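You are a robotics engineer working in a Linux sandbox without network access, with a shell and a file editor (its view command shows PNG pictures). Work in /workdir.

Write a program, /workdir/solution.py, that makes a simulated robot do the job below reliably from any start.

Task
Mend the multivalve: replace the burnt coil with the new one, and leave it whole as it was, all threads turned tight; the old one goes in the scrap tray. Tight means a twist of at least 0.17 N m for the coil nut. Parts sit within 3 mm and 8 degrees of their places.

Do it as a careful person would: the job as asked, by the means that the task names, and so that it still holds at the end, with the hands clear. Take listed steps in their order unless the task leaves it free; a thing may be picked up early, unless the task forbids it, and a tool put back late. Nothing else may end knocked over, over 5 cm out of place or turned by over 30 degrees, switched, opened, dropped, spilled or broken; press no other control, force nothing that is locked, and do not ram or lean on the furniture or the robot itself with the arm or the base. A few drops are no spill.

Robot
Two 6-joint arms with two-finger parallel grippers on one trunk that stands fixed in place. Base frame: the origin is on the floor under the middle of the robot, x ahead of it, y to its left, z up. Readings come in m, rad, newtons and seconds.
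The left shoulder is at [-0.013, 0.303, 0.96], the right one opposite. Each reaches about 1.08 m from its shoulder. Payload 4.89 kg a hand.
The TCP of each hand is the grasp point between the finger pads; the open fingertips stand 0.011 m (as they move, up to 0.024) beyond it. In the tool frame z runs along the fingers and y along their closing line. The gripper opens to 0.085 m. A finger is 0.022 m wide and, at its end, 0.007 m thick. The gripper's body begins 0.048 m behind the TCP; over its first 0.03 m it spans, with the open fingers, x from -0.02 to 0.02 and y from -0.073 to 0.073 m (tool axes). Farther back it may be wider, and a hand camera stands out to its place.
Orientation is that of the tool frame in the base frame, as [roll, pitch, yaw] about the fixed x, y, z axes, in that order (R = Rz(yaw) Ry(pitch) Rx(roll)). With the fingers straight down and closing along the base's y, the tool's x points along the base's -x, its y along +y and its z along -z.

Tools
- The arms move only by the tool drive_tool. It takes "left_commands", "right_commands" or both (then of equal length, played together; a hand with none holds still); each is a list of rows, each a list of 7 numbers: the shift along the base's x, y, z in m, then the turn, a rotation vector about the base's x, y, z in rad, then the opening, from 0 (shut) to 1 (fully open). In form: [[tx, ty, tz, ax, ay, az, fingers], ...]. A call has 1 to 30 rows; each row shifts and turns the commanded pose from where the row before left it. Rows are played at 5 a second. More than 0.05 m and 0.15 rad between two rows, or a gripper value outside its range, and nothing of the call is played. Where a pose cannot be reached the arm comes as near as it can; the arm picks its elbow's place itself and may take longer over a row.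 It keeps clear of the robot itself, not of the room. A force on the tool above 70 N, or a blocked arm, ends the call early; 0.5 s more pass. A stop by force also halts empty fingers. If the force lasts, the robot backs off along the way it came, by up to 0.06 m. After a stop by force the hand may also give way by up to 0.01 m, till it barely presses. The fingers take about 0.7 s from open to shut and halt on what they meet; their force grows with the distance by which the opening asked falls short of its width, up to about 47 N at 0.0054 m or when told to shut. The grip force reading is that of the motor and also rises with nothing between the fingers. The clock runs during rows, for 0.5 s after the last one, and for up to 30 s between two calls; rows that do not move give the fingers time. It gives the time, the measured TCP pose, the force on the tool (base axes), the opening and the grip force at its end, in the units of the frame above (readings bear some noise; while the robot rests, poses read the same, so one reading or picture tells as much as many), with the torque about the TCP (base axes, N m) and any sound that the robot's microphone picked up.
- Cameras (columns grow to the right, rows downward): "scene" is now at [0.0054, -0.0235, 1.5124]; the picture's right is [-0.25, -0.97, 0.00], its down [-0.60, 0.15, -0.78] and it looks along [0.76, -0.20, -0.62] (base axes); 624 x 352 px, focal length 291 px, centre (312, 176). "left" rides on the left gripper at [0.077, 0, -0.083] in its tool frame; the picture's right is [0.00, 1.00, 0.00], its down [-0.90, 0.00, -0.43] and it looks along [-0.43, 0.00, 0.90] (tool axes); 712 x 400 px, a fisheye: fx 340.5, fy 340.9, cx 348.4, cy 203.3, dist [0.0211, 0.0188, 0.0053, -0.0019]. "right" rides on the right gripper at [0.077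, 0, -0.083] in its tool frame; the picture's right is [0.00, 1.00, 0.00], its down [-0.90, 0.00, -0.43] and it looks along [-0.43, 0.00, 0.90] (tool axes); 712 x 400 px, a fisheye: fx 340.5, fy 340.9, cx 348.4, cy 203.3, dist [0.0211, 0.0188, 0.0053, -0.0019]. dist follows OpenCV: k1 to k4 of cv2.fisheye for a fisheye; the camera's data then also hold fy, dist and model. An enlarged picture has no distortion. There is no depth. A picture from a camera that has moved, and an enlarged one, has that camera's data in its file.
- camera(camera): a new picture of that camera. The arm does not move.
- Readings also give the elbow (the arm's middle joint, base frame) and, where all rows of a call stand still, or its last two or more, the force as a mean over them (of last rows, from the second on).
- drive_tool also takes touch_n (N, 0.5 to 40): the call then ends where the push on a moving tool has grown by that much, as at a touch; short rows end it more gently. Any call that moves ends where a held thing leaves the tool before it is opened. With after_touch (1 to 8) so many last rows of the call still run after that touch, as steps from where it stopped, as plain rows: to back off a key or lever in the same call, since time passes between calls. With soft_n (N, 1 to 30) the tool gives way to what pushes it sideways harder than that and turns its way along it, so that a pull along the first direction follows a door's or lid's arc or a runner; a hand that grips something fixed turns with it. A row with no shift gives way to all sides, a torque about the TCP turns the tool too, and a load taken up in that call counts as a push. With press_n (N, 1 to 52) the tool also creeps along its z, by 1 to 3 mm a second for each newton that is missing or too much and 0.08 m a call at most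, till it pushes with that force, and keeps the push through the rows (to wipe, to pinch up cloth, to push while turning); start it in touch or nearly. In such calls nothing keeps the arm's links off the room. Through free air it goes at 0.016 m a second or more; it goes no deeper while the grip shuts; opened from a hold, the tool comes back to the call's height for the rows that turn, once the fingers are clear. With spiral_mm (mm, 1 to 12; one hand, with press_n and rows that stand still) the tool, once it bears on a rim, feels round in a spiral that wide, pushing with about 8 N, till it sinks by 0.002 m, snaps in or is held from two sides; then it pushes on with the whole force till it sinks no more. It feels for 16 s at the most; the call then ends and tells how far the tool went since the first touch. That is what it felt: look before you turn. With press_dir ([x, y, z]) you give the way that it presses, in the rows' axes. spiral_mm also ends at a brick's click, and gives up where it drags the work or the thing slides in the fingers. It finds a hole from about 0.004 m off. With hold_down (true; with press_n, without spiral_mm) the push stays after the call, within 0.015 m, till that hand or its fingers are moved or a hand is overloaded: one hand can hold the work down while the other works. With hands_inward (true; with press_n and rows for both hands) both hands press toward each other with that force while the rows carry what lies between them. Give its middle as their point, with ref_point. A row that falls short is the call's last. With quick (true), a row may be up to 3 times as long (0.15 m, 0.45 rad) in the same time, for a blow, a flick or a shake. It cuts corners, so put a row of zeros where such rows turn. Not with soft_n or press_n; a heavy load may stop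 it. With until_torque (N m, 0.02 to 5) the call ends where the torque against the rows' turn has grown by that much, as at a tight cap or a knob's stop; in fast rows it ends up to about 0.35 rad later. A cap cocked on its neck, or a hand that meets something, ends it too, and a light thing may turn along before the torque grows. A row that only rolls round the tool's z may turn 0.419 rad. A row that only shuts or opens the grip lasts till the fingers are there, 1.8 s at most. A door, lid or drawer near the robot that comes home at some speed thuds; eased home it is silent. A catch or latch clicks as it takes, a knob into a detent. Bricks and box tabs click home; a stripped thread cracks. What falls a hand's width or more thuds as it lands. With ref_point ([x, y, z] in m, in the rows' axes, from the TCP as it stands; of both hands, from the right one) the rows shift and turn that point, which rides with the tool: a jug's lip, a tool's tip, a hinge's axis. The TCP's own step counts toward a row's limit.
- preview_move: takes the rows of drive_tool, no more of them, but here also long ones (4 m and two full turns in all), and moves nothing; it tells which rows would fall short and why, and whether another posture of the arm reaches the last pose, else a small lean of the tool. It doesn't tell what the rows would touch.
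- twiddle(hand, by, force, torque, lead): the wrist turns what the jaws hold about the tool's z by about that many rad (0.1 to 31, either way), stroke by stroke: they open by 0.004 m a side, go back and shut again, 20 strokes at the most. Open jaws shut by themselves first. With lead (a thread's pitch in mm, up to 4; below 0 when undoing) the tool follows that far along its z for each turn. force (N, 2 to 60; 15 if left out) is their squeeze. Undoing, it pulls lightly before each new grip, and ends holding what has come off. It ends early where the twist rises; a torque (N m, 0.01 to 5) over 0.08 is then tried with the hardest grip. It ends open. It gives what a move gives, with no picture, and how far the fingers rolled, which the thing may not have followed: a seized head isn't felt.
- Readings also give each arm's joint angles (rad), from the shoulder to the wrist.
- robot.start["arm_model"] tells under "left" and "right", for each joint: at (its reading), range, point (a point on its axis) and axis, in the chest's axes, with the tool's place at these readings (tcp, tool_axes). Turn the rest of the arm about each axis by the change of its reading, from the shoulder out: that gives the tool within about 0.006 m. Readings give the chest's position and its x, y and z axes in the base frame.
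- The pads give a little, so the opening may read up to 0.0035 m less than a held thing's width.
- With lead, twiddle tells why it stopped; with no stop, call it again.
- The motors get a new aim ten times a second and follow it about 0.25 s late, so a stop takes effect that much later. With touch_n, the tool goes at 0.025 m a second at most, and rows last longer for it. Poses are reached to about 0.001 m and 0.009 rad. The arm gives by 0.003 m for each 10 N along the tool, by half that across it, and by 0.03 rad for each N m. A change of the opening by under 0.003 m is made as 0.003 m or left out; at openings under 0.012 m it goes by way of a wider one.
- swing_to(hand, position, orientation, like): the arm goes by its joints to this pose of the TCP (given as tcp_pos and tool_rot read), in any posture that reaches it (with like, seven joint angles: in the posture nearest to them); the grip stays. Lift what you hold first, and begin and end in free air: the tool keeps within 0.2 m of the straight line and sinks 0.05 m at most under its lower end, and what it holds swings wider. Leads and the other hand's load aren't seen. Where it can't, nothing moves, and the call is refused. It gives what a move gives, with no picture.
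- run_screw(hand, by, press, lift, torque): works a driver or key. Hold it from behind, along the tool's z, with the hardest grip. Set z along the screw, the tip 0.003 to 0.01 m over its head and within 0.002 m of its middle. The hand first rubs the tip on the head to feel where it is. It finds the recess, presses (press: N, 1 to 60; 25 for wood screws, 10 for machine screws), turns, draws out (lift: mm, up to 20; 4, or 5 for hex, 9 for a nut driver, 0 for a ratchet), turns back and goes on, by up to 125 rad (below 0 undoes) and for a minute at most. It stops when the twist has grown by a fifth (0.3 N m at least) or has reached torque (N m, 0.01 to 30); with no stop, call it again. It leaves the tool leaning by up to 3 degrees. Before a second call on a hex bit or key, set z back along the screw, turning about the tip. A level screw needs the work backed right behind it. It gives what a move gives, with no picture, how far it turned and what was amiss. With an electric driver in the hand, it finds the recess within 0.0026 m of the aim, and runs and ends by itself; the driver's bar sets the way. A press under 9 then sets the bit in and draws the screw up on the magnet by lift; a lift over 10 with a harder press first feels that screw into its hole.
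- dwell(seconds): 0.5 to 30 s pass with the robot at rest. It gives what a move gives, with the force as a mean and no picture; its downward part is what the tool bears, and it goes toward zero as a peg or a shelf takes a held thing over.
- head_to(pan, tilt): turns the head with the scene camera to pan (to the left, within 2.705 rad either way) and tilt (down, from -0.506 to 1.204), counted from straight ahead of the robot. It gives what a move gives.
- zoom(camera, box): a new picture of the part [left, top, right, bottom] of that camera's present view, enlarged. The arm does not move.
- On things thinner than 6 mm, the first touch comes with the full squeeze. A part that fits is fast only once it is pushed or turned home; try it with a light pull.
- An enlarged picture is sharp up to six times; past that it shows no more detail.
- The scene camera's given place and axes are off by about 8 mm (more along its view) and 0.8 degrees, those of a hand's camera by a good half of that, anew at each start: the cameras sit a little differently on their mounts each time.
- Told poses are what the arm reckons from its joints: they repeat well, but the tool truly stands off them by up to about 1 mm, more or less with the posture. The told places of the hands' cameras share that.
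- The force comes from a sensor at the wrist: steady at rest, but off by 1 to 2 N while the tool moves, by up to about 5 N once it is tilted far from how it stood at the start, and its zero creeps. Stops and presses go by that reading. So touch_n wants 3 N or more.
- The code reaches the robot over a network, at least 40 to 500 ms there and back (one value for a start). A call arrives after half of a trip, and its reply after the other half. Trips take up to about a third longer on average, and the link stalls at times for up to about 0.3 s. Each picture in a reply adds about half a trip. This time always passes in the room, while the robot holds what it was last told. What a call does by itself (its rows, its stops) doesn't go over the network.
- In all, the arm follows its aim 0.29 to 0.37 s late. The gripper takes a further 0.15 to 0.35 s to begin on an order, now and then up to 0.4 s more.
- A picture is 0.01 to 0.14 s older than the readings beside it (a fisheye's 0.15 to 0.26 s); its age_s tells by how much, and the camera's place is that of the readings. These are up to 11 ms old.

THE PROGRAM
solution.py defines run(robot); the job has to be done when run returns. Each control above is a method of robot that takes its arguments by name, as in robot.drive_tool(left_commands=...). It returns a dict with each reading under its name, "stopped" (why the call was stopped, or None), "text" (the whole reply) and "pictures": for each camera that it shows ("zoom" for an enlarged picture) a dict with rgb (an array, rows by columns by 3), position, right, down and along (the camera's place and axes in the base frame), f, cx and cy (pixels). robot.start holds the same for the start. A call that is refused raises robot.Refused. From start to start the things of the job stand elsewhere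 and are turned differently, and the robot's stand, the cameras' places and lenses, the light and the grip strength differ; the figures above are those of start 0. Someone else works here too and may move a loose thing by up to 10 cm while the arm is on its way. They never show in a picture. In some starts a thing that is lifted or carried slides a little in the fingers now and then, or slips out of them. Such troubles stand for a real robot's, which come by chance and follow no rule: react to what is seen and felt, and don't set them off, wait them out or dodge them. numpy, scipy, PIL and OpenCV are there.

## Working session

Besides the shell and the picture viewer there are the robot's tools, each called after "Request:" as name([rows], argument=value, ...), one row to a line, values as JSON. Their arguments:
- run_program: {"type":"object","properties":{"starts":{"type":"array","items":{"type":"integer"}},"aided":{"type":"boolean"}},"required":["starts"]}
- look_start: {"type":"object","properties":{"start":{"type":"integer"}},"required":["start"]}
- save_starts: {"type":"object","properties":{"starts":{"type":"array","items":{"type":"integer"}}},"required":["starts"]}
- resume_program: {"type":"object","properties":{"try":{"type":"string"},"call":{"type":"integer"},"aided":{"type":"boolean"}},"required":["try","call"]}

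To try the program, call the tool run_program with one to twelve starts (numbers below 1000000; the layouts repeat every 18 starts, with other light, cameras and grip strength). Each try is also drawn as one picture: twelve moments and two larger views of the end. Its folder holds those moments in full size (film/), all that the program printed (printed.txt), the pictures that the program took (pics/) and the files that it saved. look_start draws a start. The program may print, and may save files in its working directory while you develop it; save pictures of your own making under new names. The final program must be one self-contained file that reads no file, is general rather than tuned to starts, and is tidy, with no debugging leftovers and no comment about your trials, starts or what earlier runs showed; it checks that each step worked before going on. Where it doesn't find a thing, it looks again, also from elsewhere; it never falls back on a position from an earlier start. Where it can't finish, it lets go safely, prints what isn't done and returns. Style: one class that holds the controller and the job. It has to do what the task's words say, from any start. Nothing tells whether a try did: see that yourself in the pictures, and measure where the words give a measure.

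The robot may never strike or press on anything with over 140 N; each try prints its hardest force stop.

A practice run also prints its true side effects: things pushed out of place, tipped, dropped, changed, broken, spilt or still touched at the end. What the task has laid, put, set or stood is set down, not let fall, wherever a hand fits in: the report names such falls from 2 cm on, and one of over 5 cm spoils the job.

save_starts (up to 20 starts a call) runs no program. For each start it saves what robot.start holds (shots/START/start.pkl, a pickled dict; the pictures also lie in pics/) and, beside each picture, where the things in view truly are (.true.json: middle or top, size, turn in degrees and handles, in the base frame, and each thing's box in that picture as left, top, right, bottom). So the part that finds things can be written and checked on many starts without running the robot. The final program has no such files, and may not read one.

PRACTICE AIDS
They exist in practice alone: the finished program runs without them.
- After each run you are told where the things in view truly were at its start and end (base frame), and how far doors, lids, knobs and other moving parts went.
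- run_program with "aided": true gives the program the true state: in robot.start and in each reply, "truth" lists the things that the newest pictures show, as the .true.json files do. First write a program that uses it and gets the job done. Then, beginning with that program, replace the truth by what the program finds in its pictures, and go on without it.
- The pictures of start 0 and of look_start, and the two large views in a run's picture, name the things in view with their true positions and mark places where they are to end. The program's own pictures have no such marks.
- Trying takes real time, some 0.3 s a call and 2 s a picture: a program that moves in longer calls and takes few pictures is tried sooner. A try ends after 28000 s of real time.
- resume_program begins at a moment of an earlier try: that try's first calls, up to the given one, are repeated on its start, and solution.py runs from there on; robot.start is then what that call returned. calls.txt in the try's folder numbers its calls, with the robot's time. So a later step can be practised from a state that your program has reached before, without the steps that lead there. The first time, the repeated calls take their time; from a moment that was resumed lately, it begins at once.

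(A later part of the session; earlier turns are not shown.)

Request:
run_program(starts=[0,1,2,3,4,5,6,9,11,13,14,17], aided=true)

```text
start 0: the program ran to its end; ended at 34 s after 37 calls; force stops 0; side effects: none; picture: runs/011_start0/film.png
truly, at the start (base frame, m): coil middle [0.827, -0.485, 0.777], turned -51.0 degrees; housing lid middle [0.81, -0.322, 0.864], turned -87.0 degrees; burnt coil middle [0.809, -0.305, 0.845], turned -87.0 degrees; scrap top [0.89, -0.127, 0.766], turned -84.0 degrees
truly, at the end (base frame, m): coil middle [0.827, -0.485, 0.777], turned -51.0 degrees; sealing collar middle [0.809, -0.305, 0.865], turned -87.0 degrees; coil nut middle [0.809, -0.305, 0.875], turned -87.0 degrees; housing lid middle [0.81, -0.322, 0.864], turned -87.0 degrees; burnt coil middle [0.809, -0.305, 0.845], turned -87.0 degrees; scrap top [0.89, -0.127, 0.766], turned -84.0 degrees; multivalve middle [0.81, -0.322, 0.819], turned -87.0 degrees; quotation sheet middle [0.914, -0.737, 0.995], its own corners [[0.994, -0.573, 0.994], [0.786, -0.607, 0.995], [0.834, -0.9, 0.995], [1.042, -0.866, 0.995]], 100% lying open; pen middle [0.907, -0.815, 0.999], turned -142.0 degrees; delivery note middle [1.135, -0.659, 0.995], its own corners [[1.2, -0.577, 0.995], [1.053, -0.593, 0.995], [1.069, -0.741, 0.995], [1.217, -0.725, 0.995]], 100% lying open; desk printer middle [1.023, -0.801, 0.878], turned -87.0 degrees; duster middle [0.721, -0.152, 0.774], its own corners [[0.76, -0.098, 0.765], [0.75, -0.095, 0.771], [0.737, -0.082, 0.772], [0.758, -0.096, 0.783]], 29% lying open; leaflet middle [1.172, -0.306, 0.895], turned -88.0 degrees; scrap tray middle [0.89, -0.127, 0.775], turned -84.0 degrees
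truly, parts that move: next turn key slides from 0 (shut) to 3 (open) mm: -0 at the start, -0 to -0 on the way, -0 at the end; back turn key slides from 0 (shut) to 3 (open) mm: -0 at the start, -0 to -0 on the way, -0 at the end
idle t=2.8 [0.3797, 0.4192, 1.201] [-3.138, 0.002, -3.142] F [0.2, -1.2, -0.4] M [0.18, 0.01, -0.01] w 0.0852 gf 0.2 stop None cmd-meas [ 0.3  0.8 -1. ]
view0 t=6.0 [0.6414, -0.2635, 1.0742] [-3.14, -0.004, -3.011] F [0.0, 0.2, 0.1] M [-0.04, -0.03, -0.01] w 0.0852 gf 0.0 stop None cmd-meas [-0.4  0.1 -0.2]
view1 t=8.8 [0.6946, -0.4384, 1.0741] [-3.138, -0.004, -3.011] F [0.0, 0.7, 0.3] M [-0.12, 0.0, 0.0] w 0.0852 gf 0.2 stop None cmd-meas [-0.5  0.4 -0.1]
view2 t=11.9 [0.7884, -0.3857, 0.9942] [3.14, 0.002, 2.471] F [-0.4, -0.5, 0.2] M [0.05, -0.08, 0.0] w 0.0852 gf 0.0 stop None cmd-meas [-0.4  0.3 -0.2]
view3 t=15.2 [0.81, -0.3218, 0.9545] [-3.137, 0.0, 1.569] F [-0.2, 0.1, -0.1] M [-0.02, -0.01, -0.01] w 0.0852 gf 0.0 stop None cmd-meas [ 0.  -0.2 -0.5]
view4 t=19.6 [0.8105, -0.322, 0.9546] [-3.14, -0.002, -3.014] F [0.5, 0.3, -0.1] M [-0.04, 0.06, -0.01] w 0.0852 gf 0.1 stop None cmd-meas [-0.5 -0.  -0.6]
view5 t=24.1 [0.8102, -0.3221, 0.9544] [-3.138, -0.004, -1.312] F [0.0, 0.1, 0.0] M [-0.01, 0.0, -0.02] w 0.0852 gf 0.1 stop None cmd-meas [-0.2  0.1 -0.4]
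view6 t=26.4 [0.8102, -0.322, 1.0046] [-3.138, -0.004, -1.312] F [-0.1, -0.2, -0.6] M [0.02, -0.01, -0.02] w 0.0852 gf 0.1 stop None cmd-meas [-0.2 -0.  -0.6]
view7 t=30.8 [0.7725, -0.2657, 0.9847] [-3.138, -0.002, -3.014] F [1.1, -0.8, 0.3] M [0.12, 0.16, 0.0] w 0.0852 gf 0.1 stop None cmd-meas [-0.  -0.7 -0.7]
coil t=34.0 [0.8273, -0.4845, 0.9651] [-3.142, 0.0, 3.058] F [0.3, 0.3, -0.2] M [-0.04, 0.04, -0.03] w 0.0852 gf 0.0 stop None cmd-meas [-0.3 -0.5 -1.1]

start 1: the program ran to its end; ended at 35 s after 37 calls; force stops 0; side effects: none; picture: runs/011_start1/film.png
truly, at the start (base frame, m): coil middle [0.888, 0.186, 0.778], turned -142.0 degrees; sealing collar middle [0.778, 0.364, 0.866], turned -42.0 degrees; coil nut middle [0.778, 0.364, 0.877], turned -141.0 degrees; housing lid middle [0.79, 0.353, 0.865], turned -42.0 degrees; burnt coil middle [0.778, 0.364, 0.846], turned -42.0 degrees; scrap top [0.708, 0.546, 0.767], turned -39.0 degrees; next turn key middle [0.464, 0.561, 0.79], slid to -0.0 (shut 0.0, open 0.003); back turn key middle [0.43, 0.592, 0.79], slid to -0.0 (shut 0.0, open 0.003); turn call box middle [0.451, 0.573, 0.775], turned -42.0 degrees; duster middle [0.607, 0.41, 0.775], its own corners [[0.596, 0.475, 0.766], [0.587, 0.469, 0.772], [0.568, 0.47, 0.773], [0.593, 0.475, 0.784]], 29% lying open
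truly, at the end (base frame, m): coil middle [0.888, 0.186, 0.778], turned -142.0 degrees; sealing collar middle [0.778, 0.364, 0.866], turned -42.0 degrees; coil nut middle [0.778, 0.364, 0.877], turned -141.0 degrees; housing lid middle [0.79, 0.353, 0.865], turned -42.0 degrees; burnt coil middle [0.778, 0.364, 0.846], turned -42.0 degrees; scrap top [0.708, 0.546, 0.767], turned -39.0 degrees; multivalve middle [0.79, 0.353, 0.82], turned -42.0 degrees; quotation sheet middle [1.158, 0.135, 0.996], its own corners [[1.098, 0.306, 0.995], [0.976, 0.135, 0.996], [1.218, -0.037, 0.996], [1.34, 0.134, 0.996]], 100% lying open; pen middle [1.208, 0.074, 1.0], turned -97.0 degrees; duster middle [0.607, 0.41, 0.775], its own corners [[0.596, 0.475, 0.766], [0.587, 0.469, 0.772], [0.568, 0.47, 0.773], [0.593, 0.475, 0.784]], 29% lying open; delivery note middle [1.258, 0.346, 0.996], its own corners [[1.246, 0.45, 0.996], [1.154, 0.334, 0.996], [1.27, 0.242, 0.996], [1.362, 0.358, 0.996]], 100% lying open; desk printer middle [1.28, 0.167, 0.879], turned -42.0 degrees; scrap tray middle [0.708, 0.546, 0.776], turned -39.0 degrees
truly, parts that move: next turn key slides from 0 (shut) to 3 (open) mm: -0 at the start, -0 to -0 on the way, -0 at the end; back turn key slides from 0 (shut) to 3 (open) mm: -0 at the start, -0 to -0 on the way, -0 at the end; till cash key slides from 0 (shut) to 3 (open) mm: -0 at the start, -0 to -0 on the way, -0 at the end
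idle t=2.5 [0.3796, -0.4193, 1.1995] [3.14, 0.005, -3.142] F [-0.5, -0.2, -1.0] M [0.04, -0.07, 0.0] w 0.0853 gf 0.1 stop None cmd-meas [ 0.4 -0.7  0.5]
view0 t=6.7 [0.6382, 0.4474, 1.0751] [-3.14, 0.0, 3.051] F [-0.6, -1.1, 0.3] M [0.15, -0.09, -0.01] w 0.0853 gf 0.1 stop None cmd-meas [-0.2 -0.1 -0.1]
view1 t=9.7 [0.6515, 0.2653, 1.0747] [-3.138, 0.0, 3.051] F [-0.6, 0.2, 0.2] M [-0.03, -0.06, 0.0] w 0.0853 gf 0.0 stop None cmd-meas [-0.1  0.   0.3]
view2 t=12.7 [0.7546, 0.2958, 0.9954] [3.14, 0.002, 2.248] F [-0.5, -0.2, 0.4] M [0.02, -0.08, -0.01] w 0.0853 gf 0.0 stop None cmd-meas [ 0.   0.2 -0.4]
view3 t=15.9 [0.7907, 0.3529, 0.9553] [-3.138, 0.0, 1.352] F [-0.5, -0.7, 0.1] M [0.09, -0.07, 0.01] w 0.0853 gf 0.1 stop None cmd-meas [-0.7  0.1 -0.3]
view4 t=20.4 [0.7903, 0.3528, 0.9551] [3.142, 0.002, 3.045] F [-0.1, -0.1, 0.1] M [0.0, -0.02, -0.01] w 0.0853 gf 0.1 stop None cmd-meas [-0.3  0.2 -0.1]
view5 t=24.8 [0.7901, 0.3525, 0.9552] [-3.14, -0.002, -1.536] F [0.2, -0.3, -0.2] M [0.05, 0.01, 0.0] w 0.0853 gf 0.0 stop None cmd-meas [-0.1  0.5 -0.2]
view6 t=27.0 [0.7901, 0.3526, 1.005] [-3.14, -0.002, -1.536] F [-0.6, 0.4, -0.1] M [-0.05, -0.1, 0.0] w 0.0853 gf 0.1 stop None cmd-meas [-0.1  0.4  0. ]
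view7 t=31.4 [0.7655, 0.4146, 0.9856] [-3.138, 0.0, 3.049] F [-0.5, -1.2, 0.9] M [0.19, -0.08, 0.01] w 0.0853 gf 0.1 stop None cmd-meas [ 0.1  0.9 -0.6]
coil t=34.5 [0.8776, 0.1873, 0.9659] [3.142, -0.002, 2.866] F [-0.8, -0.6, 0.6] M [0.11, -0.12, -0.02] w 0.0853 gf 0.2 stop None cmd-meas [ 0.4  1.5 -0.9]

start 2: the program ran to its end; ended at 47 s after 37 calls; force stops 0; side effects: none; picture: runs/011_start2/film.png
truly, at the start (base frame, m): coil middle [1.018, 0.132, 0.771], turned 167.0 degrees; sealing collar middle [0.864, 0.213, 0.858], turned -51.0 degrees; coil nut middle [0.864, 0.213, 0.869], turned -51.0 degrees; housing lid middle [0.874, 0.2, 0.858], turned -51.0 degrees; burnt coil middle [0.864, 0.213, 0.839], turned -51.0 degrees; scrap top [0.823, 0.404, 0.76], turned -48.0 degrees; next turn key middle [0.585, 0.457, 0.783], slid to -0.0 (shut 0.0, open 0.003); back turn key middle [0.556, 0.493, 0.783], slid to -0.0 (shut 0.0, open 0.003); turn call box middle [0.574, 0.471, 0.768], turned -51.0 degrees
truly, at the end (base frame, m): coil middle [1.018, 0.132, 0.771], turned 167.0 degrees; sealing collar middle [0.864, 0.213, 0.858], turned -51.0 degrees; coil nut middle [0.864, 0.213, 0.869], turned -51.0 degrees; housing lid middle [0.874, 0.2, 0.858], turned -51.0 degrees; burnt coil middle [0.864, 0.213, 0.839], turned -51.0 degrees; scrap top [0.823, 0.404, 0.76], turned -48.0 degrees; multivalve middle [0.874, 0.2, 0.813], turned -51.0 degrees; duster middle [0.702, 0.285, 0.767], its own corners [[0.702, 0.351, 0.759], [0.692, 0.347, 0.764], [0.674, 0.351, 0.765], [0.698, 0.352, 0.777]], 29% lying open; scrap tray middle [0.823, 0.404, 0.768], turned -48.0 degrees; leaflet middle [1.188, 0.398, 0.888], turned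 -54.0 degrees; quotation sheet middle [1.203, -0.073, 0.988], its own corners [[1.171, 0.106, 0.987], [1.023, -0.044, 0.988], [1.235, -0.252, 0.988], [1.382, -0.102, 0.988]], 100% lying open; next turn key middle [0.585, 0.457, 0.783], slid to -0.0 (shut 0.0, open 0.003)
truly, parts that move: next turn key slides from 0 (shut) to 3 (open) mm: -0 at the start, -0 to -0 on the way, -0 at the end; back turn key slides from 0 (shut) to 3 (open) mm: -0 at the start, -0 to -0 on the way, -0 at the end; till cash key slides from 0 (shut) to 3 (open) mm: -0 at the start, -0 to -0 on the way, -0 at the end
idle t=2.7 [0.3794, -0.4193, 1.2001] [3.138, 0.003, -3.142] F [0.0, 0.3, -0.1] M [-0.04, 0.01, 0.0] w 0.0851 gf 0.1 stop None cmd-meas [ 0.6 -0.7 -0.1]
view0 t=6.5 [0.7401, 0.3185, 1.0683] [-3.14, 0.0, 2.878] F [-0.1, 0.2, -0.6] M [-0.05, -0.01, 0.02] w 0.0851 gf 0.1 stop None cmd-meas [ 0.3  0.5 -0.3]
view1 t=10.8 [0.7224, 0.1373, 1.0682] [-3.14, 0.0, 2.878] F [-0.2, -0.3, 0.3] M [0.05, -0.05, 0.01] w 0.0851 gf 0.0 stop None cmd-meas [ 0.   0.1 -0.2]
view2 t=15.3 [0.8291, 0.1503, 0.9886] [3.141, -0.002, 2.082] F [0.0, 0.5, 0.2] M [-0.09, -0.02, 0.01] w 0.0851 gf 0.1 stop None cmd-meas [ 0.3 -0.4 -0.6]
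view3 t=20.0 [0.8737, 0.2, 0.9484] [-3.138, -0.002, 1.175] F [0.0, -0.2, 0.3] M [0.03, -0.01, 0.02] w 0.0851 gf 0.2 stop None cmd-meas [ 0.3  0.  -0.4]
view4 t=25.9 [0.8736, 0.1999, 0.9486] [-3.138, 0.0, 2.873] F [0.3, -0.2, 0.0] M [0.01, 0.03, 0.01] w 0.0851 gf 0.0 stop None cmd-meas [ 0.4  0.1 -0.6]
view5 t=31.8 [0.874, 0.2001, 0.9487] [-3.14, -0.002, -1.709] F [0.1, 0.3, -0.3] M [-0.05, 0.03, 0.0] w 0.0851 gf 0.0 stop None cmd-meas [ 0.  -0.1 -0.7]
view6 t=35.4 [0.8739, 0.2001, 0.9985] [-3.14, -0.002, -1.709] F [0.2, -0.5, -0.3] M [0.07, 0.02, -0.02] w 0.0851 gf 0.1 stop None cmd-meas [ 0.1 -0.1 -0.5]
view7 t=41.4 [0.861, 0.2664, 0.9794] [-3.141, 0.0, 2.876] F [-0.1, -0.3, 0.0] M [0.04, -0.01, -0.01] w 0.0851 gf 0.0 stop None cmd-meas [-0.3 -0.7 -1.4]
coil t=45.4 [0.8735, 0.1754, 0.9589] [3.141, 0.0, 2.85] F [0.2, -0.4, -0.1] M [0.05, 0.03, 0.0] w 0.0851 gf 0.1 stop None cmd-meas [ 0.5 -0.1 -0.9]

start 3: the program ran to its end; ended at 35 s after 37 calls; force stops 0; side effects: none; picture: runs/011_start3/film.png
truly, at the start (base frame, m): coil middle [0.945, -0.419, 0.784], turned 60.0 degrees; sealing collar middle [0.81, -0.289, 0.872], turned -84.0 degrees; coil nut middle [0.81, -0.289, 0.883], turned 98.0 degrees; housing lid middle [0.811, -0.306, 0.872], turned -84.0 degrees; burnt coil middle [0.81, -0.289, 0.852], turned -84.0 degrees; scrap top [0.88, -0.107, 0.773], turned -81.0 degrees; next turn key middle [0.709, 0.067, 0.796], slid to -0.0 (shut 0.0, open 0.003); back turn key middle [0.704, 0.113, 0.796], slid to -0.0 (shut 0.0, open 0.003); turn call box middle [0.707, 0.085, 0.781], turned -84.0 degrees; duster middle [0.713, -0.141, 0.781], its own corners [[0.749, -0.086, 0.772], [0.738, -0.083, 0.778], [0.725, -0.071,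 0.779], [0.746, -0.083, 0.79]], 29% lying open
truly, at the end (base frame, m): coil middle [0.945, -0.419, 0.784], turned 60.0 degrees; housing lid middle [0.811, -0.306, 0.872], turned -84.0 degrees; burnt coil middle [0.81, -0.289, 0.852], turned -84.0 degrees; scrap top [0.88, -0.107, 0.773], turned -81.0 degrees; multivalve middle [0.811, -0.306, 0.826], turned -84.0 degrees; quotation sheet middle [0.938, -0.714, 1.002], its own corners [[1.009, -0.547, 1.001], [0.804, -0.592, 1.002], [0.868, -0.882, 1.002], [1.073, -0.837, 1.002]], 100% lying open; delivery note middle [1.154, -0.624, 1.002], its own corners [[1.215, -0.539, 1.002], [1.069, -0.564, 1.002], [1.094, -0.71, 1.002], [1.24, -0.685, 1.002]], 100% lying open; leaflet middle [1.166, -0.235, 0.902], turned -94.0 degrees; scrap tray middle [0.88, -0.107, 0.782], turned -81.0 degrees; pen middle [0.935, -0.793, 1.006], turned -139.0 degrees; duster middle [0.713, -0.141, 0.781], its own corners [[0.749, -0.086, 0.772], [0.738, -0.083, 0.778], [0.725, -0.071, 0.779], [0.746, -0.083, 0.79]], 29% lying open; desk printer middle [1.05, -0.772, 0.885], turned -84.0 degrees
truly, parts that move: next turn key slides from 0 (shut) to 3 (open) mm: -0 at the start, -0 to -0 on the way, -0 at the end; back turn key slides from 0 (shut) to 3 (open) mm: -0 at the start, -0 to -0 on the way, -0 at the end
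idle t=2.7 [0.3794, 0.4207, 1.1998] [-3.136, 0.002, 3.141] F [-0.1, -0.3, -0.4] M [0.05, -0.03, 0.02] w 0.0853 gf 0.0 stop None cmd-meas [ 0.6 -0.7  0.2]
view0 t=6.0 [0.641, -0.2501, 1.0822] [-3.136, 0.0, -2.99] F [-0.5, 0.4, -0.2] M [-0.07, -0.08, -0.01] w 0.0853 gf 0.1 stop None cmd-meas [-0.2 -0.8 -0.2]
view1 t=8.9 [0.6978, -0.4236, 1.082] [-3.138, -0.002, -2.99] F [-0.4, 0.2, -0.2] M [-0.04, -0.07, -0.02] w 0.0853 gf 0.0 stop None cmd-meas [-0.3 -0.8 -0. ]
view2 t=12.1 [0.7907, -0.3691, 1.0025] [-3.138, 0.0, 2.494] F [-0.1, 0.1, -0.2] M [-0.01, -0.03, 0.0] w 0.0853 gf 0.0 stop None cmd-meas [-0.4 -0.7 -0.5]
view3 t=15.4 [0.8117, -0.3053, 0.9628] [-3.136, 0.002, 1.599] F [0.0, -0.1, -0.3] M [-0.01, 0.0, 0.01] w 0.0853 gf 0.0 stop None cmd-meas [-0.7 -0.7 -0.8]
view4 t=19.9 [0.8115, -0.3052, 0.9625] [-3.14, -0.003, -2.993] F [0.2, 0.0, 0.0] M [-0.01, 0.0, 0.01] w 0.0853 gf 0.1 stop None cmd-meas [-0.5 -0.8 -0.5]
view5 t=24.5 [0.812, -0.3056, 0.9624] [3.141, 0.002, -1.289] F [-0.1, 0.2, -0.2] M [-0.02, -0.04, 0.01] w 0.0853 gf 0.1 stop None cmd-meas [-1.  -0.4 -0.4]
view6 t=26.9 [0.8112, -0.3052, 1.0124] [3.141, 0.002, -1.289] F [-0.1, 0.1, -0.1] M [-0.02, -0.05, -0.01] w 0.0853 gf 0.0 stop None cmd-meas [-0.2 -0.8 -0.4]
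view7 t=31.4 [0.7732, -0.2508, 0.9934] [-3.135, 0.002, -2.993] F [-0.2, 0.1, 0.2] M [-0.03, -0.04, 0.01] w 0.0853 gf 0.1 stop None cmd-meas [-0.9 -0.4 -1.4]
coil t=34.3 [0.9102, -0.419, 0.973] [3.141, 0.003, -3.14] F [0.0, 0.1, 0.1] M [-0.04, -0.01, 0.01] w 0.0853 gf 0.1 stop None cmd-meas [-0.2 -0.  -1. ]

start 4: the program ran to its end; ended at 44 s after 37 calls; force stops 0; side effects: none; picture: runs/011_start4/film.png
truly, at the start (base frame, m): coil middle [1.044, 0.145, 0.766], turned 101.0 degrees; sealing collar middle [0.805, 0.268, 0.853], turned -46.0 degrees; coil nut middle [0.805, 0.268, 0.865], turned 93.0 degrees; housing lid middle [0.816, 0.256, 0.853], turned -46.0 degrees; burnt coil middle [0.805, 0.268, 0.834], turned -46.0 degrees; scrap top [0.75, 0.455, 0.755], turned -43.0 degrees; next turn key middle [0.508, 0.49, 0.778], slid to -0.0 (shut 0.0, open 0.003); back turn key middle [0.476, 0.523, 0.778], slid to -0.0 (shut 0.0, open 0.003); turn call box middle [0.496, 0.503, 0.763], turned -46.0 degrees; coin middle [0.368, 0.625, 0.756], turned -136.0 degrees; bulb kit box middle [0.626, 0.642, 0.786], turned -41.0 degrees; duster middle [0.638, 0.327, 0.762], its own corners [[0.633, 0.393, 0.754], [0.623, 0.388, 0.759], [0.605, 0.39, 0.76], [0.629, 0.393, 0.772]], 29% lying open; coin middle [0.382, 0.65, 0.756], turned -136.0 degrees; coin middle [0.339, 0.63, 0.756], turned -136.0 degrees; oil filter box middle [0.529, 0.728, 0.801], turned -52.0 degrees; coin dish middle [0.357, 0.647, 0.76], turned -136.0 degrees
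truly, at the end (base frame, m): coil middle [1.044, 0.145, 0.766], turned 101.0 degrees; sealing collar middle [0.805, 0.268, 0.853], turned -46.0 degrees; coil nut middle [0.805, 0.268, 0.865], turned 93.0 degrees; housing lid middle [0.816, 0.256, 0.853], turned -46.0 degrees; burnt coil middle [0.805, 0.268, 0.834], turned -46.0 degrees; scrap top [0.75, 0.455, 0.755], turned -43.0 degrees; multivalve middle [0.816, 0.256, 0.808], turned -46.0 degrees; duster middle [0.638, 0.327, 0.762], its own corners [[0.633, 0.393, 0.754], [0.623, 0.388, 0.759], [0.605, 0.39, 0.76], [0.629, 0.393, 0.772]], 29% lying open; quotation sheet middle [1.165, 0.009, 0.983], its own corners [[1.119, 0.185, 0.982], [0.984, 0.024, 0.983], [1.211, -0.167, 0.983], [1.346, -0.007, 0.983]], 100% lying open; scrap tray middle [0.75, 0.455, 0.763], turned -43.0 degrees; leaflet middle [1.096, 0.502, 0.883], turned -61.0 degrees; delivery note middle [1.282, 0.211, 0.983], its own corners [[1.279, 0.316, 0.983], [1.178, 0.208, 0.983], [1.286, 0.107, 0.983], [1.387, 0.215, 0.983]], 100% lying open; pen middle [1.211, -0.056, 0.987], turned -101.0 degrees
truly, parts that move: next turn key slides from 0 (shut) to 3 (open) mm: -0 at the start, -0 to -0 on the way, -0 at the end; back turn key slides from 0 (shut) to 3 (open) mm: -0 at the start, -0 to -0 on the way, -0 at the end; till cash key slides from 0 (shut) to 3 (open) mm: -0 at the start, -0 to -0 on the way, -0 at the end
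idle t=2.8 [0.3799, -0.4203, 1.1998] [3.138, 0.004, -3.142] F [1.1, 0.1, 0.3] M [-0.03, 0.17, 0.01] w 0.0853 gf 0.0 stop None cmd-meas [0.1 0.3 0.2]
view0 t=7.9 [0.6761, 0.3678, 1.0632] [-3.138, -0.001, 2.93] F [-1.2, 0.5, 0.2] M [-0.08, -0.16, 0.01] w 0.0853 gf 0.1 stop None cmd-meas [ 0.5  0.3 -0.2]
view1 t=12.5 [0.6668, 0.1858, 1.0628] [-3.138, -0.001, 2.93] F [-0.4, 0.2, 0.4] M [-0.03, -0.06, 0.02] w 0.0853 gf 0.1 stop None cmd-meas [1.  0.  0.2]
view2 t=17.4 [0.7738, 0.2036, 0.9834] [-3.142, 0.004, 2.126] F [-1.6, 0.0, 0.2] M [-0.01, -0.22, 0.01] w 0.0853 gf 0.1 stop None cmd-meas [ 0.2  0.1 -0.4]
view3 t=21.4 [0.8151, 0.2559, 0.9431] [3.14, 0.002, 1.23] F [-1.2, 0.4, 0.8] M [-0.07, -0.17, 0.01] w 0.0853 gf 0.0 stop None cmd-meas [ 0.9  0.1 -0.1]
view4 t=26.6 [0.815, 0.2558, 0.9431] [3.14, 0.004, 2.925] F [-0.6, 0.0, 0.1] M [-0.01, -0.08, 0.01] w 0.0853 gf 0.0 stop None cmd-meas [ 1.   0.2 -0.1]
view5 t=31.8 [0.8151, 0.2556, 0.943] [3.142, -0.002, -1.656] F [-0.9, -0.1, 0.1] M [0.02, -0.11, 0.01] w 0.0853 gf 0.1 stop None cmd-meas [ 0.9  0.4 -0. ]
view6 t=34.9 [0.8152, 0.2555, 0.9928] [3.142, -0.002, -1.656] F [-0.8, 0.1, -0.3] M [-0.02, -0.11, 0.0] w 0.0853 gf 0.0 stop None cmd-meas [0.8 0.5 0.2]
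view7 t=40.1 [0.7987, 0.3211, 0.9738] [-3.141, 0.005, 2.932] F [-0.8, 0.0, 0.0] M [0.0, -0.13, 0.0] w 0.0853 gf 0.0 stop None cmd-meas [ 0.7 -0.1 -0.8]
coil t=43.5 [0.8779, 0.1911, 0.9537] [3.138, 0.0, 2.866] F [-0.7, 1.0, 0.4] M [-0.14, -0.09, 0.0] w 0.0853 gf 0.0 stop None cmd-meas [ 0.7  0.1 -0.7]

start 5: the program ran to its end; ended at 48 s after 37 calls; force stops 0; side effects: none; picture: runs/011_start5/film.png
truly, at the start (base frame, m): coil middle [0.85, 0.163, 0.784], turned 40.0 degrees; sealing collar middle [0.753, 0.386, 0.872], turned -48.0 degrees; coil nut middle [0.753, 0.386, 0.884], turned 99.0 degrees; housing lid middle [0.765, 0.373, 0.871], turned -48.0 degrees; burnt coil middle [0.753, 0.386, 0.852], turned -48.0 degrees; scrap top [0.705, 0.575, 0.773], turned -45.0 degrees; next turn key middle [0.465, 0.617, 0.796], slid to -0.0 (shut 0.0, open 0.003); back turn key middle [0.434, 0.652, 0.796], slid to -0.0 (shut 0.0, open 0.003); turn call box middle [0.453, 0.631, 0.781], turned -48.0 degrees; duster middle [0.589, 0.45, 0.781], its own corners [[0.586, 0.516, 0.772], [0.576, 0.512, 0.778], [0.558, 0.515, 0.779], [0.582, 0.517, 0.79]], 29% lying open; bulb kit box middle [0.588, 0.765, 0.814], turned -135.0 degrees; scrap tray middle [0.705, 0.575, 0.782], turned -45.0 degrees
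truly, at the end (base frame, m): coil middle [0.85, 0.163, 0.784], turned 40.0 degrees; sealing collar middle [0.753, 0.386, 0.872], turned -48.0 degrees; coil nut middle [0.753, 0.386, 0.884], turned 99.0 degrees; housing lid middle [0.765, 0.373, 0.871], turned -48.0 degrees; burnt coil middle [0.753, 0.386, 0.852], turned -48.0 degrees; scrap top [0.705, 0.575, 0.773], turned -45.0 degrees; quotation sheet middle [1.105, 0.114, 1.002], its own corners [[1.065, 0.291, 1.001], [0.924, 0.135, 1.002], [1.144, -0.064, 1.001], [1.285, 0.092, 1.001]], 100% lying open; multivalve middle [0.765, 0.373, 0.826], turned -48.0 degrees; pen middle [1.148, 0.048, 1.006], turned -103.0 degrees; desk printer middle [1.23, 0.132, 0.885], turned -48.0 degrees; delivery note middle [1.229, 0.312, 1.002], its own corners [[1.229, 0.417, 1.002], [1.124, 0.313, 1.002], [1.229, 0.208, 1.001], [1.333, 0.312, 1.001]], 100% lying open; duster middle [0.589, 0.45, 0.781], its own corners [[0.586, 0.516, 0.772], [0.576, 0.512, 0.778], [0.558, 0.515, 0.779], [0.582, 0.517, 0.79]], 29% lying open
truly, parts that move: next turn key slides from 0 (shut) to 3 (open) mm: -0 at the start, -0 to -0 on the way, -0 at the end; back turn key slides from 0 (shut) to 3 (open) mm: -0 at the start, -0 to -0 on the way, -0 at the end; till cash key slides from 0 (shut) to 3 (open) mm: -0 at the start, -0 to -0 on the way, -0 at the end
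idle t=2.9 [0.3795, -0.4205, 1.2] [3.136, 0.002, 3.141] F [0.1, 0.1, -0.1] M [-0.03, 0.02, -0.01] w 0.0853 gf 0.0 stop None cmd-meas [ 0.5  0.5 -0. ]
view0 t=5.7 [0.6107, 0.4631, 1.081] [-3.14, 0.002, 3.079] F [0.5, -0.1, -0.1] M [0.0, 0.08, 0.0] w 0.0853 gf 0.0 stop None cmd-meas [-0.   0.4  0. ]
view1 t=11.4 [0.6286, 0.2818, 1.0813] [-3.14, 0.002, 3.079] F [0.1, 0.4, 0.2] M [-0.05, 0.02, 0.01] w 0.0853 gf 0.1 stop None cmd-meas [ 0.   0.1 -0.3]
view2 t=15.8 [0.7308, 0.3149, 1.0011] [3.141, -0.001, 2.278] F [0.3, 0.0, 0.0] M [-0.01, 0.06, 0.01] w 0.0853 gf 0.1 stop None cmd-meas [ 0.3  0.2 -0.1]
view3 t=20.2 [0.7648, 0.3726, 0.9609] [-3.14, 0.0, 1.372] F [-0.5, -0.4, -0.1] M [0.06, -0.07, 0.0] w 0.0853 gf 0.0 stop None cmd-meas [0.2 0.4 0.1]
view4 t=26.0 [0.7645, 0.3725, 0.9614] [3.142, 0.0, 3.072] F [0.3, 0.1, 0.1] M [-0.01, 0.06, 0.01] w 0.0853 gf 0.0 stop None cmd-meas [ 0.5  0.5 -0.4]
view5 t=31.7 [0.7649, 0.3727, 0.9619] [3.14, 0.002, -1.513] F [-0.4, -0.6, 0.0] M [0.08, -0.05, 0.01] w 0.0853 gf 0.0 stop None cmd-meas [ 0.1  0.3 -0.9]
view6 t=35.1 [0.7646, 0.3723, 1.0113] [3.14, 0.002, -1.513] F [0.1, -0.3, -0.3] M [0.05, 0.02, -0.01] w 0.0853 gf 0.1 stop None cmd-meas [ 0.4  0.7 -0.3]
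view7 t=40.9 [0.7394, 0.435, 0.9914] [3.14, -0.002, 3.071] F [-0.2, -0.4, 0.2] M [0.06, -0.02, 0.01] w 0.0853 gf 0.0 stop None cmd-meas [-0.3 -0.1 -0.4]
coil t=47.1 [0.8492, 0.1632, 0.9719] [-3.138, -0.002, 2.831] F [0.0, 0.2, 0.1] M [-0.02, 0.0, 0.01] w 0.0853 gf 0.1 stop None cmd-meas [ 0.8 -0.2 -0.9]

start 6: the program ran to its end; ended at 38 s after 37 calls; force stops 0; side effects: none; picture: runs/011_start6/film.png
truly, at the start (base frame, m): coil middle [0.941, 0.068, 0.768], turned -112.0 degrees; sealing collar middle [0.881, 0.292, 0.855], turned -41.0 degrees; coil nut middle [0.881, 0.292, 0.867], turned 68.0 degrees; housing lid middle [0.894, 0.281, 0.855], turned -41.0 degrees; burnt coil middle [0.881, 0.292, 0.836], turned -41.0 degrees; scrap top [0.81, 0.474, 0.757], turned -38.0 degrees; back turn key middle [0.532, 0.518, 0.78], slid to -0.0 (shut 0.0, open 0.003); next turn key middle [0.566, 0.487, 0.78], slid to -0.0 (shut 0.0, open 0.003); turn call box middle [0.553, 0.499, 0.765], turned -41.0 degrees; coin middle [0.415, 0.609, 0.758], turned -131.0 degrees; coin middle [0.386, 0.612, 0.758], turned -131.0 degrees; coin dish middle [0.402, 0.631, 0.762], turned -131.0 degrees; coin middle [0.427, 0.636, 0.758], turned -131.0 degrees
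truly, at the end (base frame, m): coil middle [0.941, 0.068, 0.768], turned -112.0 degrees; sealing collar middle [0.881, 0.292, 0.855], turned -41.0 degrees; coil nut middle [0.881, 0.292, 0.867], turned 68.0 degrees; housing lid middle [0.894, 0.281, 0.855], turned -41.0 degrees; burnt coil middle [0.881, 0.292, 0.836], turned -41.0 degrees; scrap top [0.81, 0.474, 0.757], turned -38.0 degrees; multivalve middle [0.894, 0.281, 0.81], turned -41.0 degrees; duster middle [0.709, 0.336, 0.764], its own corners [[0.699, 0.402, 0.756], [0.689, 0.396, 0.761], [0.671, 0.397, 0.762], [0.695, 0.402, 0.774]], 29% lying open; quotation sheet middle [1.262, 0.065, 0.985], its own corners [[1.201, 0.236, 0.984], [1.08, 0.065, 0.985], [1.323, -0.106, 0.985], [1.444, 0.065, 0.985]], 100% lying open; scrap tray middle [0.81, 0.474, 0.765], turned -38.0 degrees
truly, parts that move: back turn key slides from 0 (shut) to 3 (open) mm: -0 at the start, -0 to -0 on the way, -0 at the end; next turn key slides from 0 (shut) to 3 (open) mm: -0 at the start, -0 to -0 on the way, -0 at the end; till cash key slides from 0 (shut) to 3 (open) mm: -0 at the start, -0 to -0 on the way, -0 at the end
idle t=2.6 [0.3801, -0.4194, 1.1997] [3.138, 0.002, -3.141] F [0.2, 0.0, 0.0] M [0.01, 0.02, 0.01] w 0.0852 gf 0.0 stop None cmd-meas [-0.1 -0.6  0.3]
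view0 t=6.1 [0.7493, 0.3864, 1.0648] [3.14, -0.002, 2.981] F [-0.4, 0.7, 0.2] M [-0.1, -0.06, 0.01] w 0.0852 gf 0.1 stop None cmd-meas [ 0.  -0.2  0.2]
view1 t=9.4 [0.7493, 0.2041, 1.065] [3.14, -0.002, 2.981] F [-0.1, 0.5, 0.0] M [-0.07, -0.01, 0.0] w 0.0852 gf 0.1 stop None cmd-meas [ 0.  -0.4  0. ]
view2 t=12.8 [0.8539, 0.227, 0.9851] [-3.141, -0.002, 2.178] F [-0.3, 0.3, 0.5] M [-0.06, -0.06, 0.0] w 0.0852 gf 0.0 stop None cmd-meas [ 0.6 -0.3 -0.1]
view3 t=16.5 [0.8932, 0.2815, 0.9456] [-3.138, -0.002, 1.274] F [-0.2, 0.0, 0.1] M [-0.01, -0.03, -0.01] w 0.0852 gf 0.1 stop None cmd-meas [ 0.8 -0.5 -0.6]
view4 t=21.5 [0.8932, 0.2813, 0.9456] [-3.14, -0.002, 2.976] F [0.2, 0.1, -0.3] M [-0.02, 0.04, 0.0] w 0.0852 gf 0.1 stop None cmd-meas [ 0.8 -0.3 -0.6]
view5 t=26.4 [0.8931, 0.2812, 0.9457] [-3.142, -0.002, -1.609] F [0.2, 0.0, 0.2] M [-0.01, 0.02, -0.01] w 0.0852 gf 0.1 stop None cmd-meas [ 0.9 -0.2 -0.7]
view6 t=29.1 [0.8935, 0.281, 0.9952] [-3.142, -0.002, -1.609] F [-0.1, 0.5, -0.4] M [-0.08, -0.01, -0.01] w 0.0852 gf 0.1 stop None cmd-meas [ 0.5  0.  -0.2]
view7 t=34.0 [0.8737, 0.3454, 0.9758] [-3.138, 0.002, 2.977] F [0.3, -0.3, 0.4] M [0.04, 0.02, 0.0] w 0.0852 gf 0.2 stop None cmd-meas [ 0.6 -0.3 -0.8]
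coil t=37.6 [0.8486, 0.105, 0.956] [-3.14, 0.004, 2.759] F [-0.1, 0.5, -0.2] M [-0.07, -0.01, -0.01] w 0.0852 gf 0.1 stop None cmd-meas [ 0.7 -0.4 -1. ]

start 9: the program ran to its end; ended at 32 s after 37 calls; force stops 0; side effects: none; picture: runs/011_start9/film.png
truly, at the start (base frame, m): coil middle [0.959, 0.087, 0.767], turned 68.0 degrees; coil nut middle [0.884, 0.235, 0.865], turned -46.0 degrees; housing lid middle [0.896, 0.223, 0.854], turned -46.0 degrees; burnt coil middle [0.884, 0.235, 0.835], turned -46.0 degrees; scrap top [0.829, 0.422, 0.756], turned -43.0 degrees; next turn key middle [0.588, 0.457, 0.779], slid to -0.0 (shut 0.0, open 0.003); back turn key middle [0.556, 0.49, 0.779], slid to -0.0 (shut 0.0, open 0.003); turn call box middle [0.575, 0.47, 0.764], turned -46.0 degrees; bulb kit box middle [0.705, 0.609, 0.797], turned 48.0 degrees; oil filter box middle [0.608, 0.695, 0.802], turned -52.0 degrees; coin middle [0.448, 0.591, 0.757], turned -136.0 degrees; coin middle [0.461, 0.617, 0.757], turned -136.0 degrees; coin middle [0.419, 0.597, 0.757], turned -136.0 degrees; coin dish middle [0.437, 0.614, 0.761], turned -136.0 degrees; duster middle [0.717, 0.294, 0.764], its own corners [[0.712, 0.36, 0.755], [0.702, 0.355, 0.761], [0.684, 0.357, 0.762], [0.709, 0.36, 0.773]], 29% lying open; scrap tray middle [0.829, 0.422, 0.765], turned -43.0 degrees
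truly, at the end (base frame, m): coil middle [0.959, 0.087, 0.767], turned 68.0 degrees; sealing collar middle [0.884, 0.235, 0.855], turned -46.0 degrees; coil nut middle [0.884, 0.235, 0.865], turned -46.0 degrees; housing lid middle [0.896, 0.223, 0.854], turned -46.0 degrees; burnt coil middle [0.884, 0.235, 0.835], turned -46.0 degrees; scrap top [0.829, 0.422, 0.756], turned -43.0 degrees; multivalve middle [0.896, 0.223, 0.809], turned -46.0 degrees; duster middle [0.717, 0.294, 0.764], its own corners [[0.712, 0.36, 0.755], [0.702, 0.355, 0.761], [0.684, 0.357, 0.762], [0.709, 0.36, 0.773]], 29% lying open; scrap tray middle [0.829, 0.422, 0.765], turned -43.0 degrees; quotation sheet middle [1.244, -0.024, 0.985], its own corners [[1.198, 0.151, 0.984], [1.063, -0.009, 0.985], [1.29, -0.2, 0.984], [1.426, -0.04, 0.984]], 100% lying open
truly, parts that move: next turn key slides from 0 (shut) to 3 (open) mm: -0 at the start, -0 to -0 on the way, -0 at the end; back turn key slides from 0 (shut) to 3 (open) mm: -0 at the start, -0 to -0 on the way, -0 at the end; till cash key slides from 0 (shut) to 3 (open) mm: -0 at the start, -0 to -0 on the way, -0 at the end
idle t=2.7 [0.3799, -0.4198, 1.1994] [3.136, 0.002, -3.141] F [0.8, 0.5, -0.6] M [-0.06, 0.13, 0.01] w 0.0852 gf 0.1 stop None cmd-meas [ 0.1 -0.2  0.6]
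view0 t=5.5 [0.7585, 0.3374, 1.0644] [3.142, 0.002, 2.913] F [-0.4, 0.3, 0.2] M [-0.05, -0.06, 0.01] w 0.0852 gf 0.0 stop None cmd-meas [ 0.1  0.2 -0.4]
view1 t=8.2 [0.746, 0.1558, 1.0635] [-3.142, 0.002, 2.913] F [-0.7, 0.6, -0.4] M [-0.08, -0.06, -0.01] w 0.0852 gf 0.0 stop None cmd-meas [ 0.5 -0.3  0.5]
view2 t=11.1 [0.8532, 0.172, 0.9841] [3.138, -0.002, 2.11] F [-0.4, 0.8, 0.3] M [-0.11, -0.03, 0.02] w 0.0852 gf 0.0 stop None cmd-meas [-0.2 -0.5 -0.1]
view3 t=14.1 [0.8961, 0.2233, 0.944] [-3.136, 0.0, 1.211] F [-0.8, 0.0, 0.3] M [0.02, -0.1, -0.01] w 0.0852 gf 0.1 stop None cmd-meas [-0.1 -0.3  0. ]
view4 t=18.4 [0.8963, 0.2235, 0.9442] [-3.141, 0.003, 2.91] F [-0.5, 0.3, 0.2] M [-0.03, -0.06, 0.0] w 0.0852 gf 0.1 stop None cmd-meas [-0.3 -0.5 -0.2]
view5 t=22.7 [0.8962, 0.2236, 0.9441] [-3.14, 0.0, -1.677] F [-0.6, 0.7, 0.1] M [-0.08, -0.08, -0.01] w 0.0852 gf 0.0 stop None cmd-meas [-0.2 -0.6 -0.1]
view6 t=24.7 [0.8962, 0.2235, 0.9939] [-3.14, 0.0, -1.677] F [-0.3, 1.0, 0.3] M [-0.11, -0.03, -0.01] w 0.0852 gf 0.1 stop None cmd-meas [-0.2 -0.5  0.1]
view7 t=29.0 [0.8806, 0.2885, 0.9745] [-3.138, 0.0, 2.911] F [-0.7, -0.3, 0.5] M [0.05, -0.1, 0.01] w 0.0852 gf 0.1 stop None cmd-meas [-0.  -0.2 -0.5]
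coil t=31.4 [0.8568, 0.1249, 0.9548] [-3.139, -0.002, 2.791] F [-0.7, 0.2, 0.1] M [-0.01, -0.07, -0.01] w 0.0852 gf 0.0 stop None cmd-meas [ 0.3 -0.1 -0.8]

start 11: the program ran to its end; ended at 35 s after 37 calls; force stops 0; side effects: none; picture: runs/011_start11/film.png
truly, at the start (base frame, m): coil middle [0.886, 0.262, 0.766], turned -129.0 degrees; sealing collar middle [0.702, 0.38, 0.854], turned -48.0 degrees; coil nut middle [0.702, 0.38, 0.864], turned -48.0 degrees; housing lid middle [0.713, 0.367, 0.854], turned -48.0 degrees; burnt coil middle [0.702, 0.38, 0.834], turned -48.0 degrees; scrap top [0.654, 0.569, 0.755], turned -45.0 degrees; next turn key middle [0.415, 0.613, 0.778], slid to -0.0 (shut 0.0, open 0.003); back turn key middle [0.384, 0.647, 0.778], slid to -0.0 (shut 0.0, open 0.003); turn call box middle [0.403, 0.626, 0.763], turned -48.0 degrees; duster middle [0.538, 0.445, 0.763], its own corners [[0.535, 0.511, 0.754], [0.525, 0.507, 0.76], [0.507, 0.51, 0.761], [0.532, 0.512, 0.772]], 29% lying open
truly, at the end (base frame, m): coil middle [0.886, 0.262, 0.766], turned -129.0 degrees; sealing collar middle [0.702, 0.38, 0.854], turned -48.0 degrees; coil nut middle [0.702, 0.38, 0.864], turned -48.0 degrees; housing lid middle [0.713, 0.367, 0.854], turned -48.0 degrees; burnt coil middle [0.702, 0.38, 0.834], turned -48.0 degrees; scrap top [0.654, 0.569, 0.755], turned -45.0 degrees; quotation sheet middle [1.052, 0.106, 0.984], its own corners [[1.013, 0.284, 0.983], [0.871, 0.129, 0.984], [1.091, -0.072, 0.984], [1.232, 0.084, 0.984]], 100% lying open; multivalve middle [0.713, 0.367, 0.808], turned -48.0 degrees; delivery note middle [1.177, 0.304, 0.984], its own corners [[1.178, 0.409, 0.984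], [1.072, 0.305, 0.984], [1.176, 0.2, 0.984], [1.282, 0.303, 0.984]], 100% lying open; pen middle [1.095, 0.04, 0.988], turned -103.0 degrees; desk printer middle [1.177, 0.124, 0.867], turned -48.0 degrees; leaflet middle [1.032, 0.584, 0.884], turned -50.0 degrees; scrap tray middle [0.654, 0.569, 0.764], turned -45.0 degrees; duster middle [0.538, 0.445, 0.763], its own corners [[0.535, 0.511, 0.754], [0.525, 0.507, 0.76], [0.507, 0.51, 0.761], [0.532, 0.512, 0.772]], 29% lying open; invoice sheet middle [1.313, 0.151, 0.984], its own corners [[1.308, 0.279, 0.984], [1.19, 0.189, 0.984], [1.319, 0.023, 0.984], [1.436, 0.113, 0.985]], 100% lying open
truly, parts that move: next turn key slides from 0 (shut) to 3 (open) mm: -0 at the start, -0 to -0 on the way, -0 at the end; back turn key slides from 0 (shut) to 3 (open) mm: -0 at the start, -0 to -0 on the way, -0 at the end; till cash key slides from 0 (shut) to 3 (open) mm: -0 at the start, -0 to -0 on the way, -0 at the end
idle t=2.7 [0.3802, -0.4191, 1.1994] [3.138, 0.002, -3.142] F [-0.2, 0.1, -0.2] M [-0.05, -0.02, 0.0] w 0.0853 gf 0.0 stop None cmd-meas [-0.2 -0.9  0.6]
view0 t=5.7 [0.5602, 0.4597, 1.0637] [3.141, -0.001, 3.061] F [-0.2, -0.6, -0.5] M [0.09, -0.04, 0.02] w 0.0853 gf 0.0 stop None cmd-meas [-0.2 -0.   0.3]
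view1 t=8.7 [0.5756, 0.2779, 1.0637] [3.141, -0.002, 3.061] F [-0.3, 0.3, 0.1] M [-0.03, -0.05, 0.01] w 0.0853 gf 0.0 stop None cmd-meas [-0.3 -0.1  0.3]
view2 t=11.8 [0.6788, 0.3094, 0.984] [3.141, -0.003, 2.26] F [-0.6, 0.2, -0.6] M [-0.03, -0.12, 0.01] w 0.0853 gf 0.1 stop None cmd-meas [-0.6  0.2 -0. ]
view3 t=15.1 [0.7137, 0.3668, 0.944] [3.142, -0.002, 1.363] F [-0.6, 0.2, 0.1] M [-0.03, -0.12, 0.01] w 0.0853 gf 0.1 stop None cmd-meas [-0.7  0.2  0. ]
view4 t=19.6 [0.7136, 0.3667, 0.944] [3.14, -0.004, 3.061] F [-0.1, -0.2, -0.2] M [0.04, -0.07, 0.01] w 0.0853 gf 0.0 stop None cmd-meas [-0.6  0.3  0. ]
view5 t=24.2 [0.7135, 0.3667, 0.9439] [3.141, 0.0, -1.525] F [-0.4, -0.1, -0.8] M [0.02, -0.07, 0.01] w 0.0853 gf 0.2 stop None cmd-meas [-0.5  0.3  0.1]
view6 t=26.5 [0.714, 0.3666, 0.9936] [3.141, 0.0, -1.525] F [-0.3, -0.8, -0.5] M [0.12, -0.06, -0.02] w 0.0853 gf 0.0 stop None cmd-meas [-1.   0.4  0.4]
view7 t=31.1 [0.6893, 0.4293, 0.9746] [-3.138, 0.0, 3.058] F [0.2, -0.4, -0.9] M [0.07, 0.01, 0.02] w 0.0853 gf 0.0 stop None cmd-meas [-1.3 -0.1 -0.6]
coil t=34.4 [0.8869, 0.2615, 0.9545] [3.14, 0.0, 2.951] F [-1.1, -0.1, -0.7] M [0.03, -0.17, 0.0] w 0.0853 gf 0.0 stop None cmd-meas [-0.9  0.5 -0.5]

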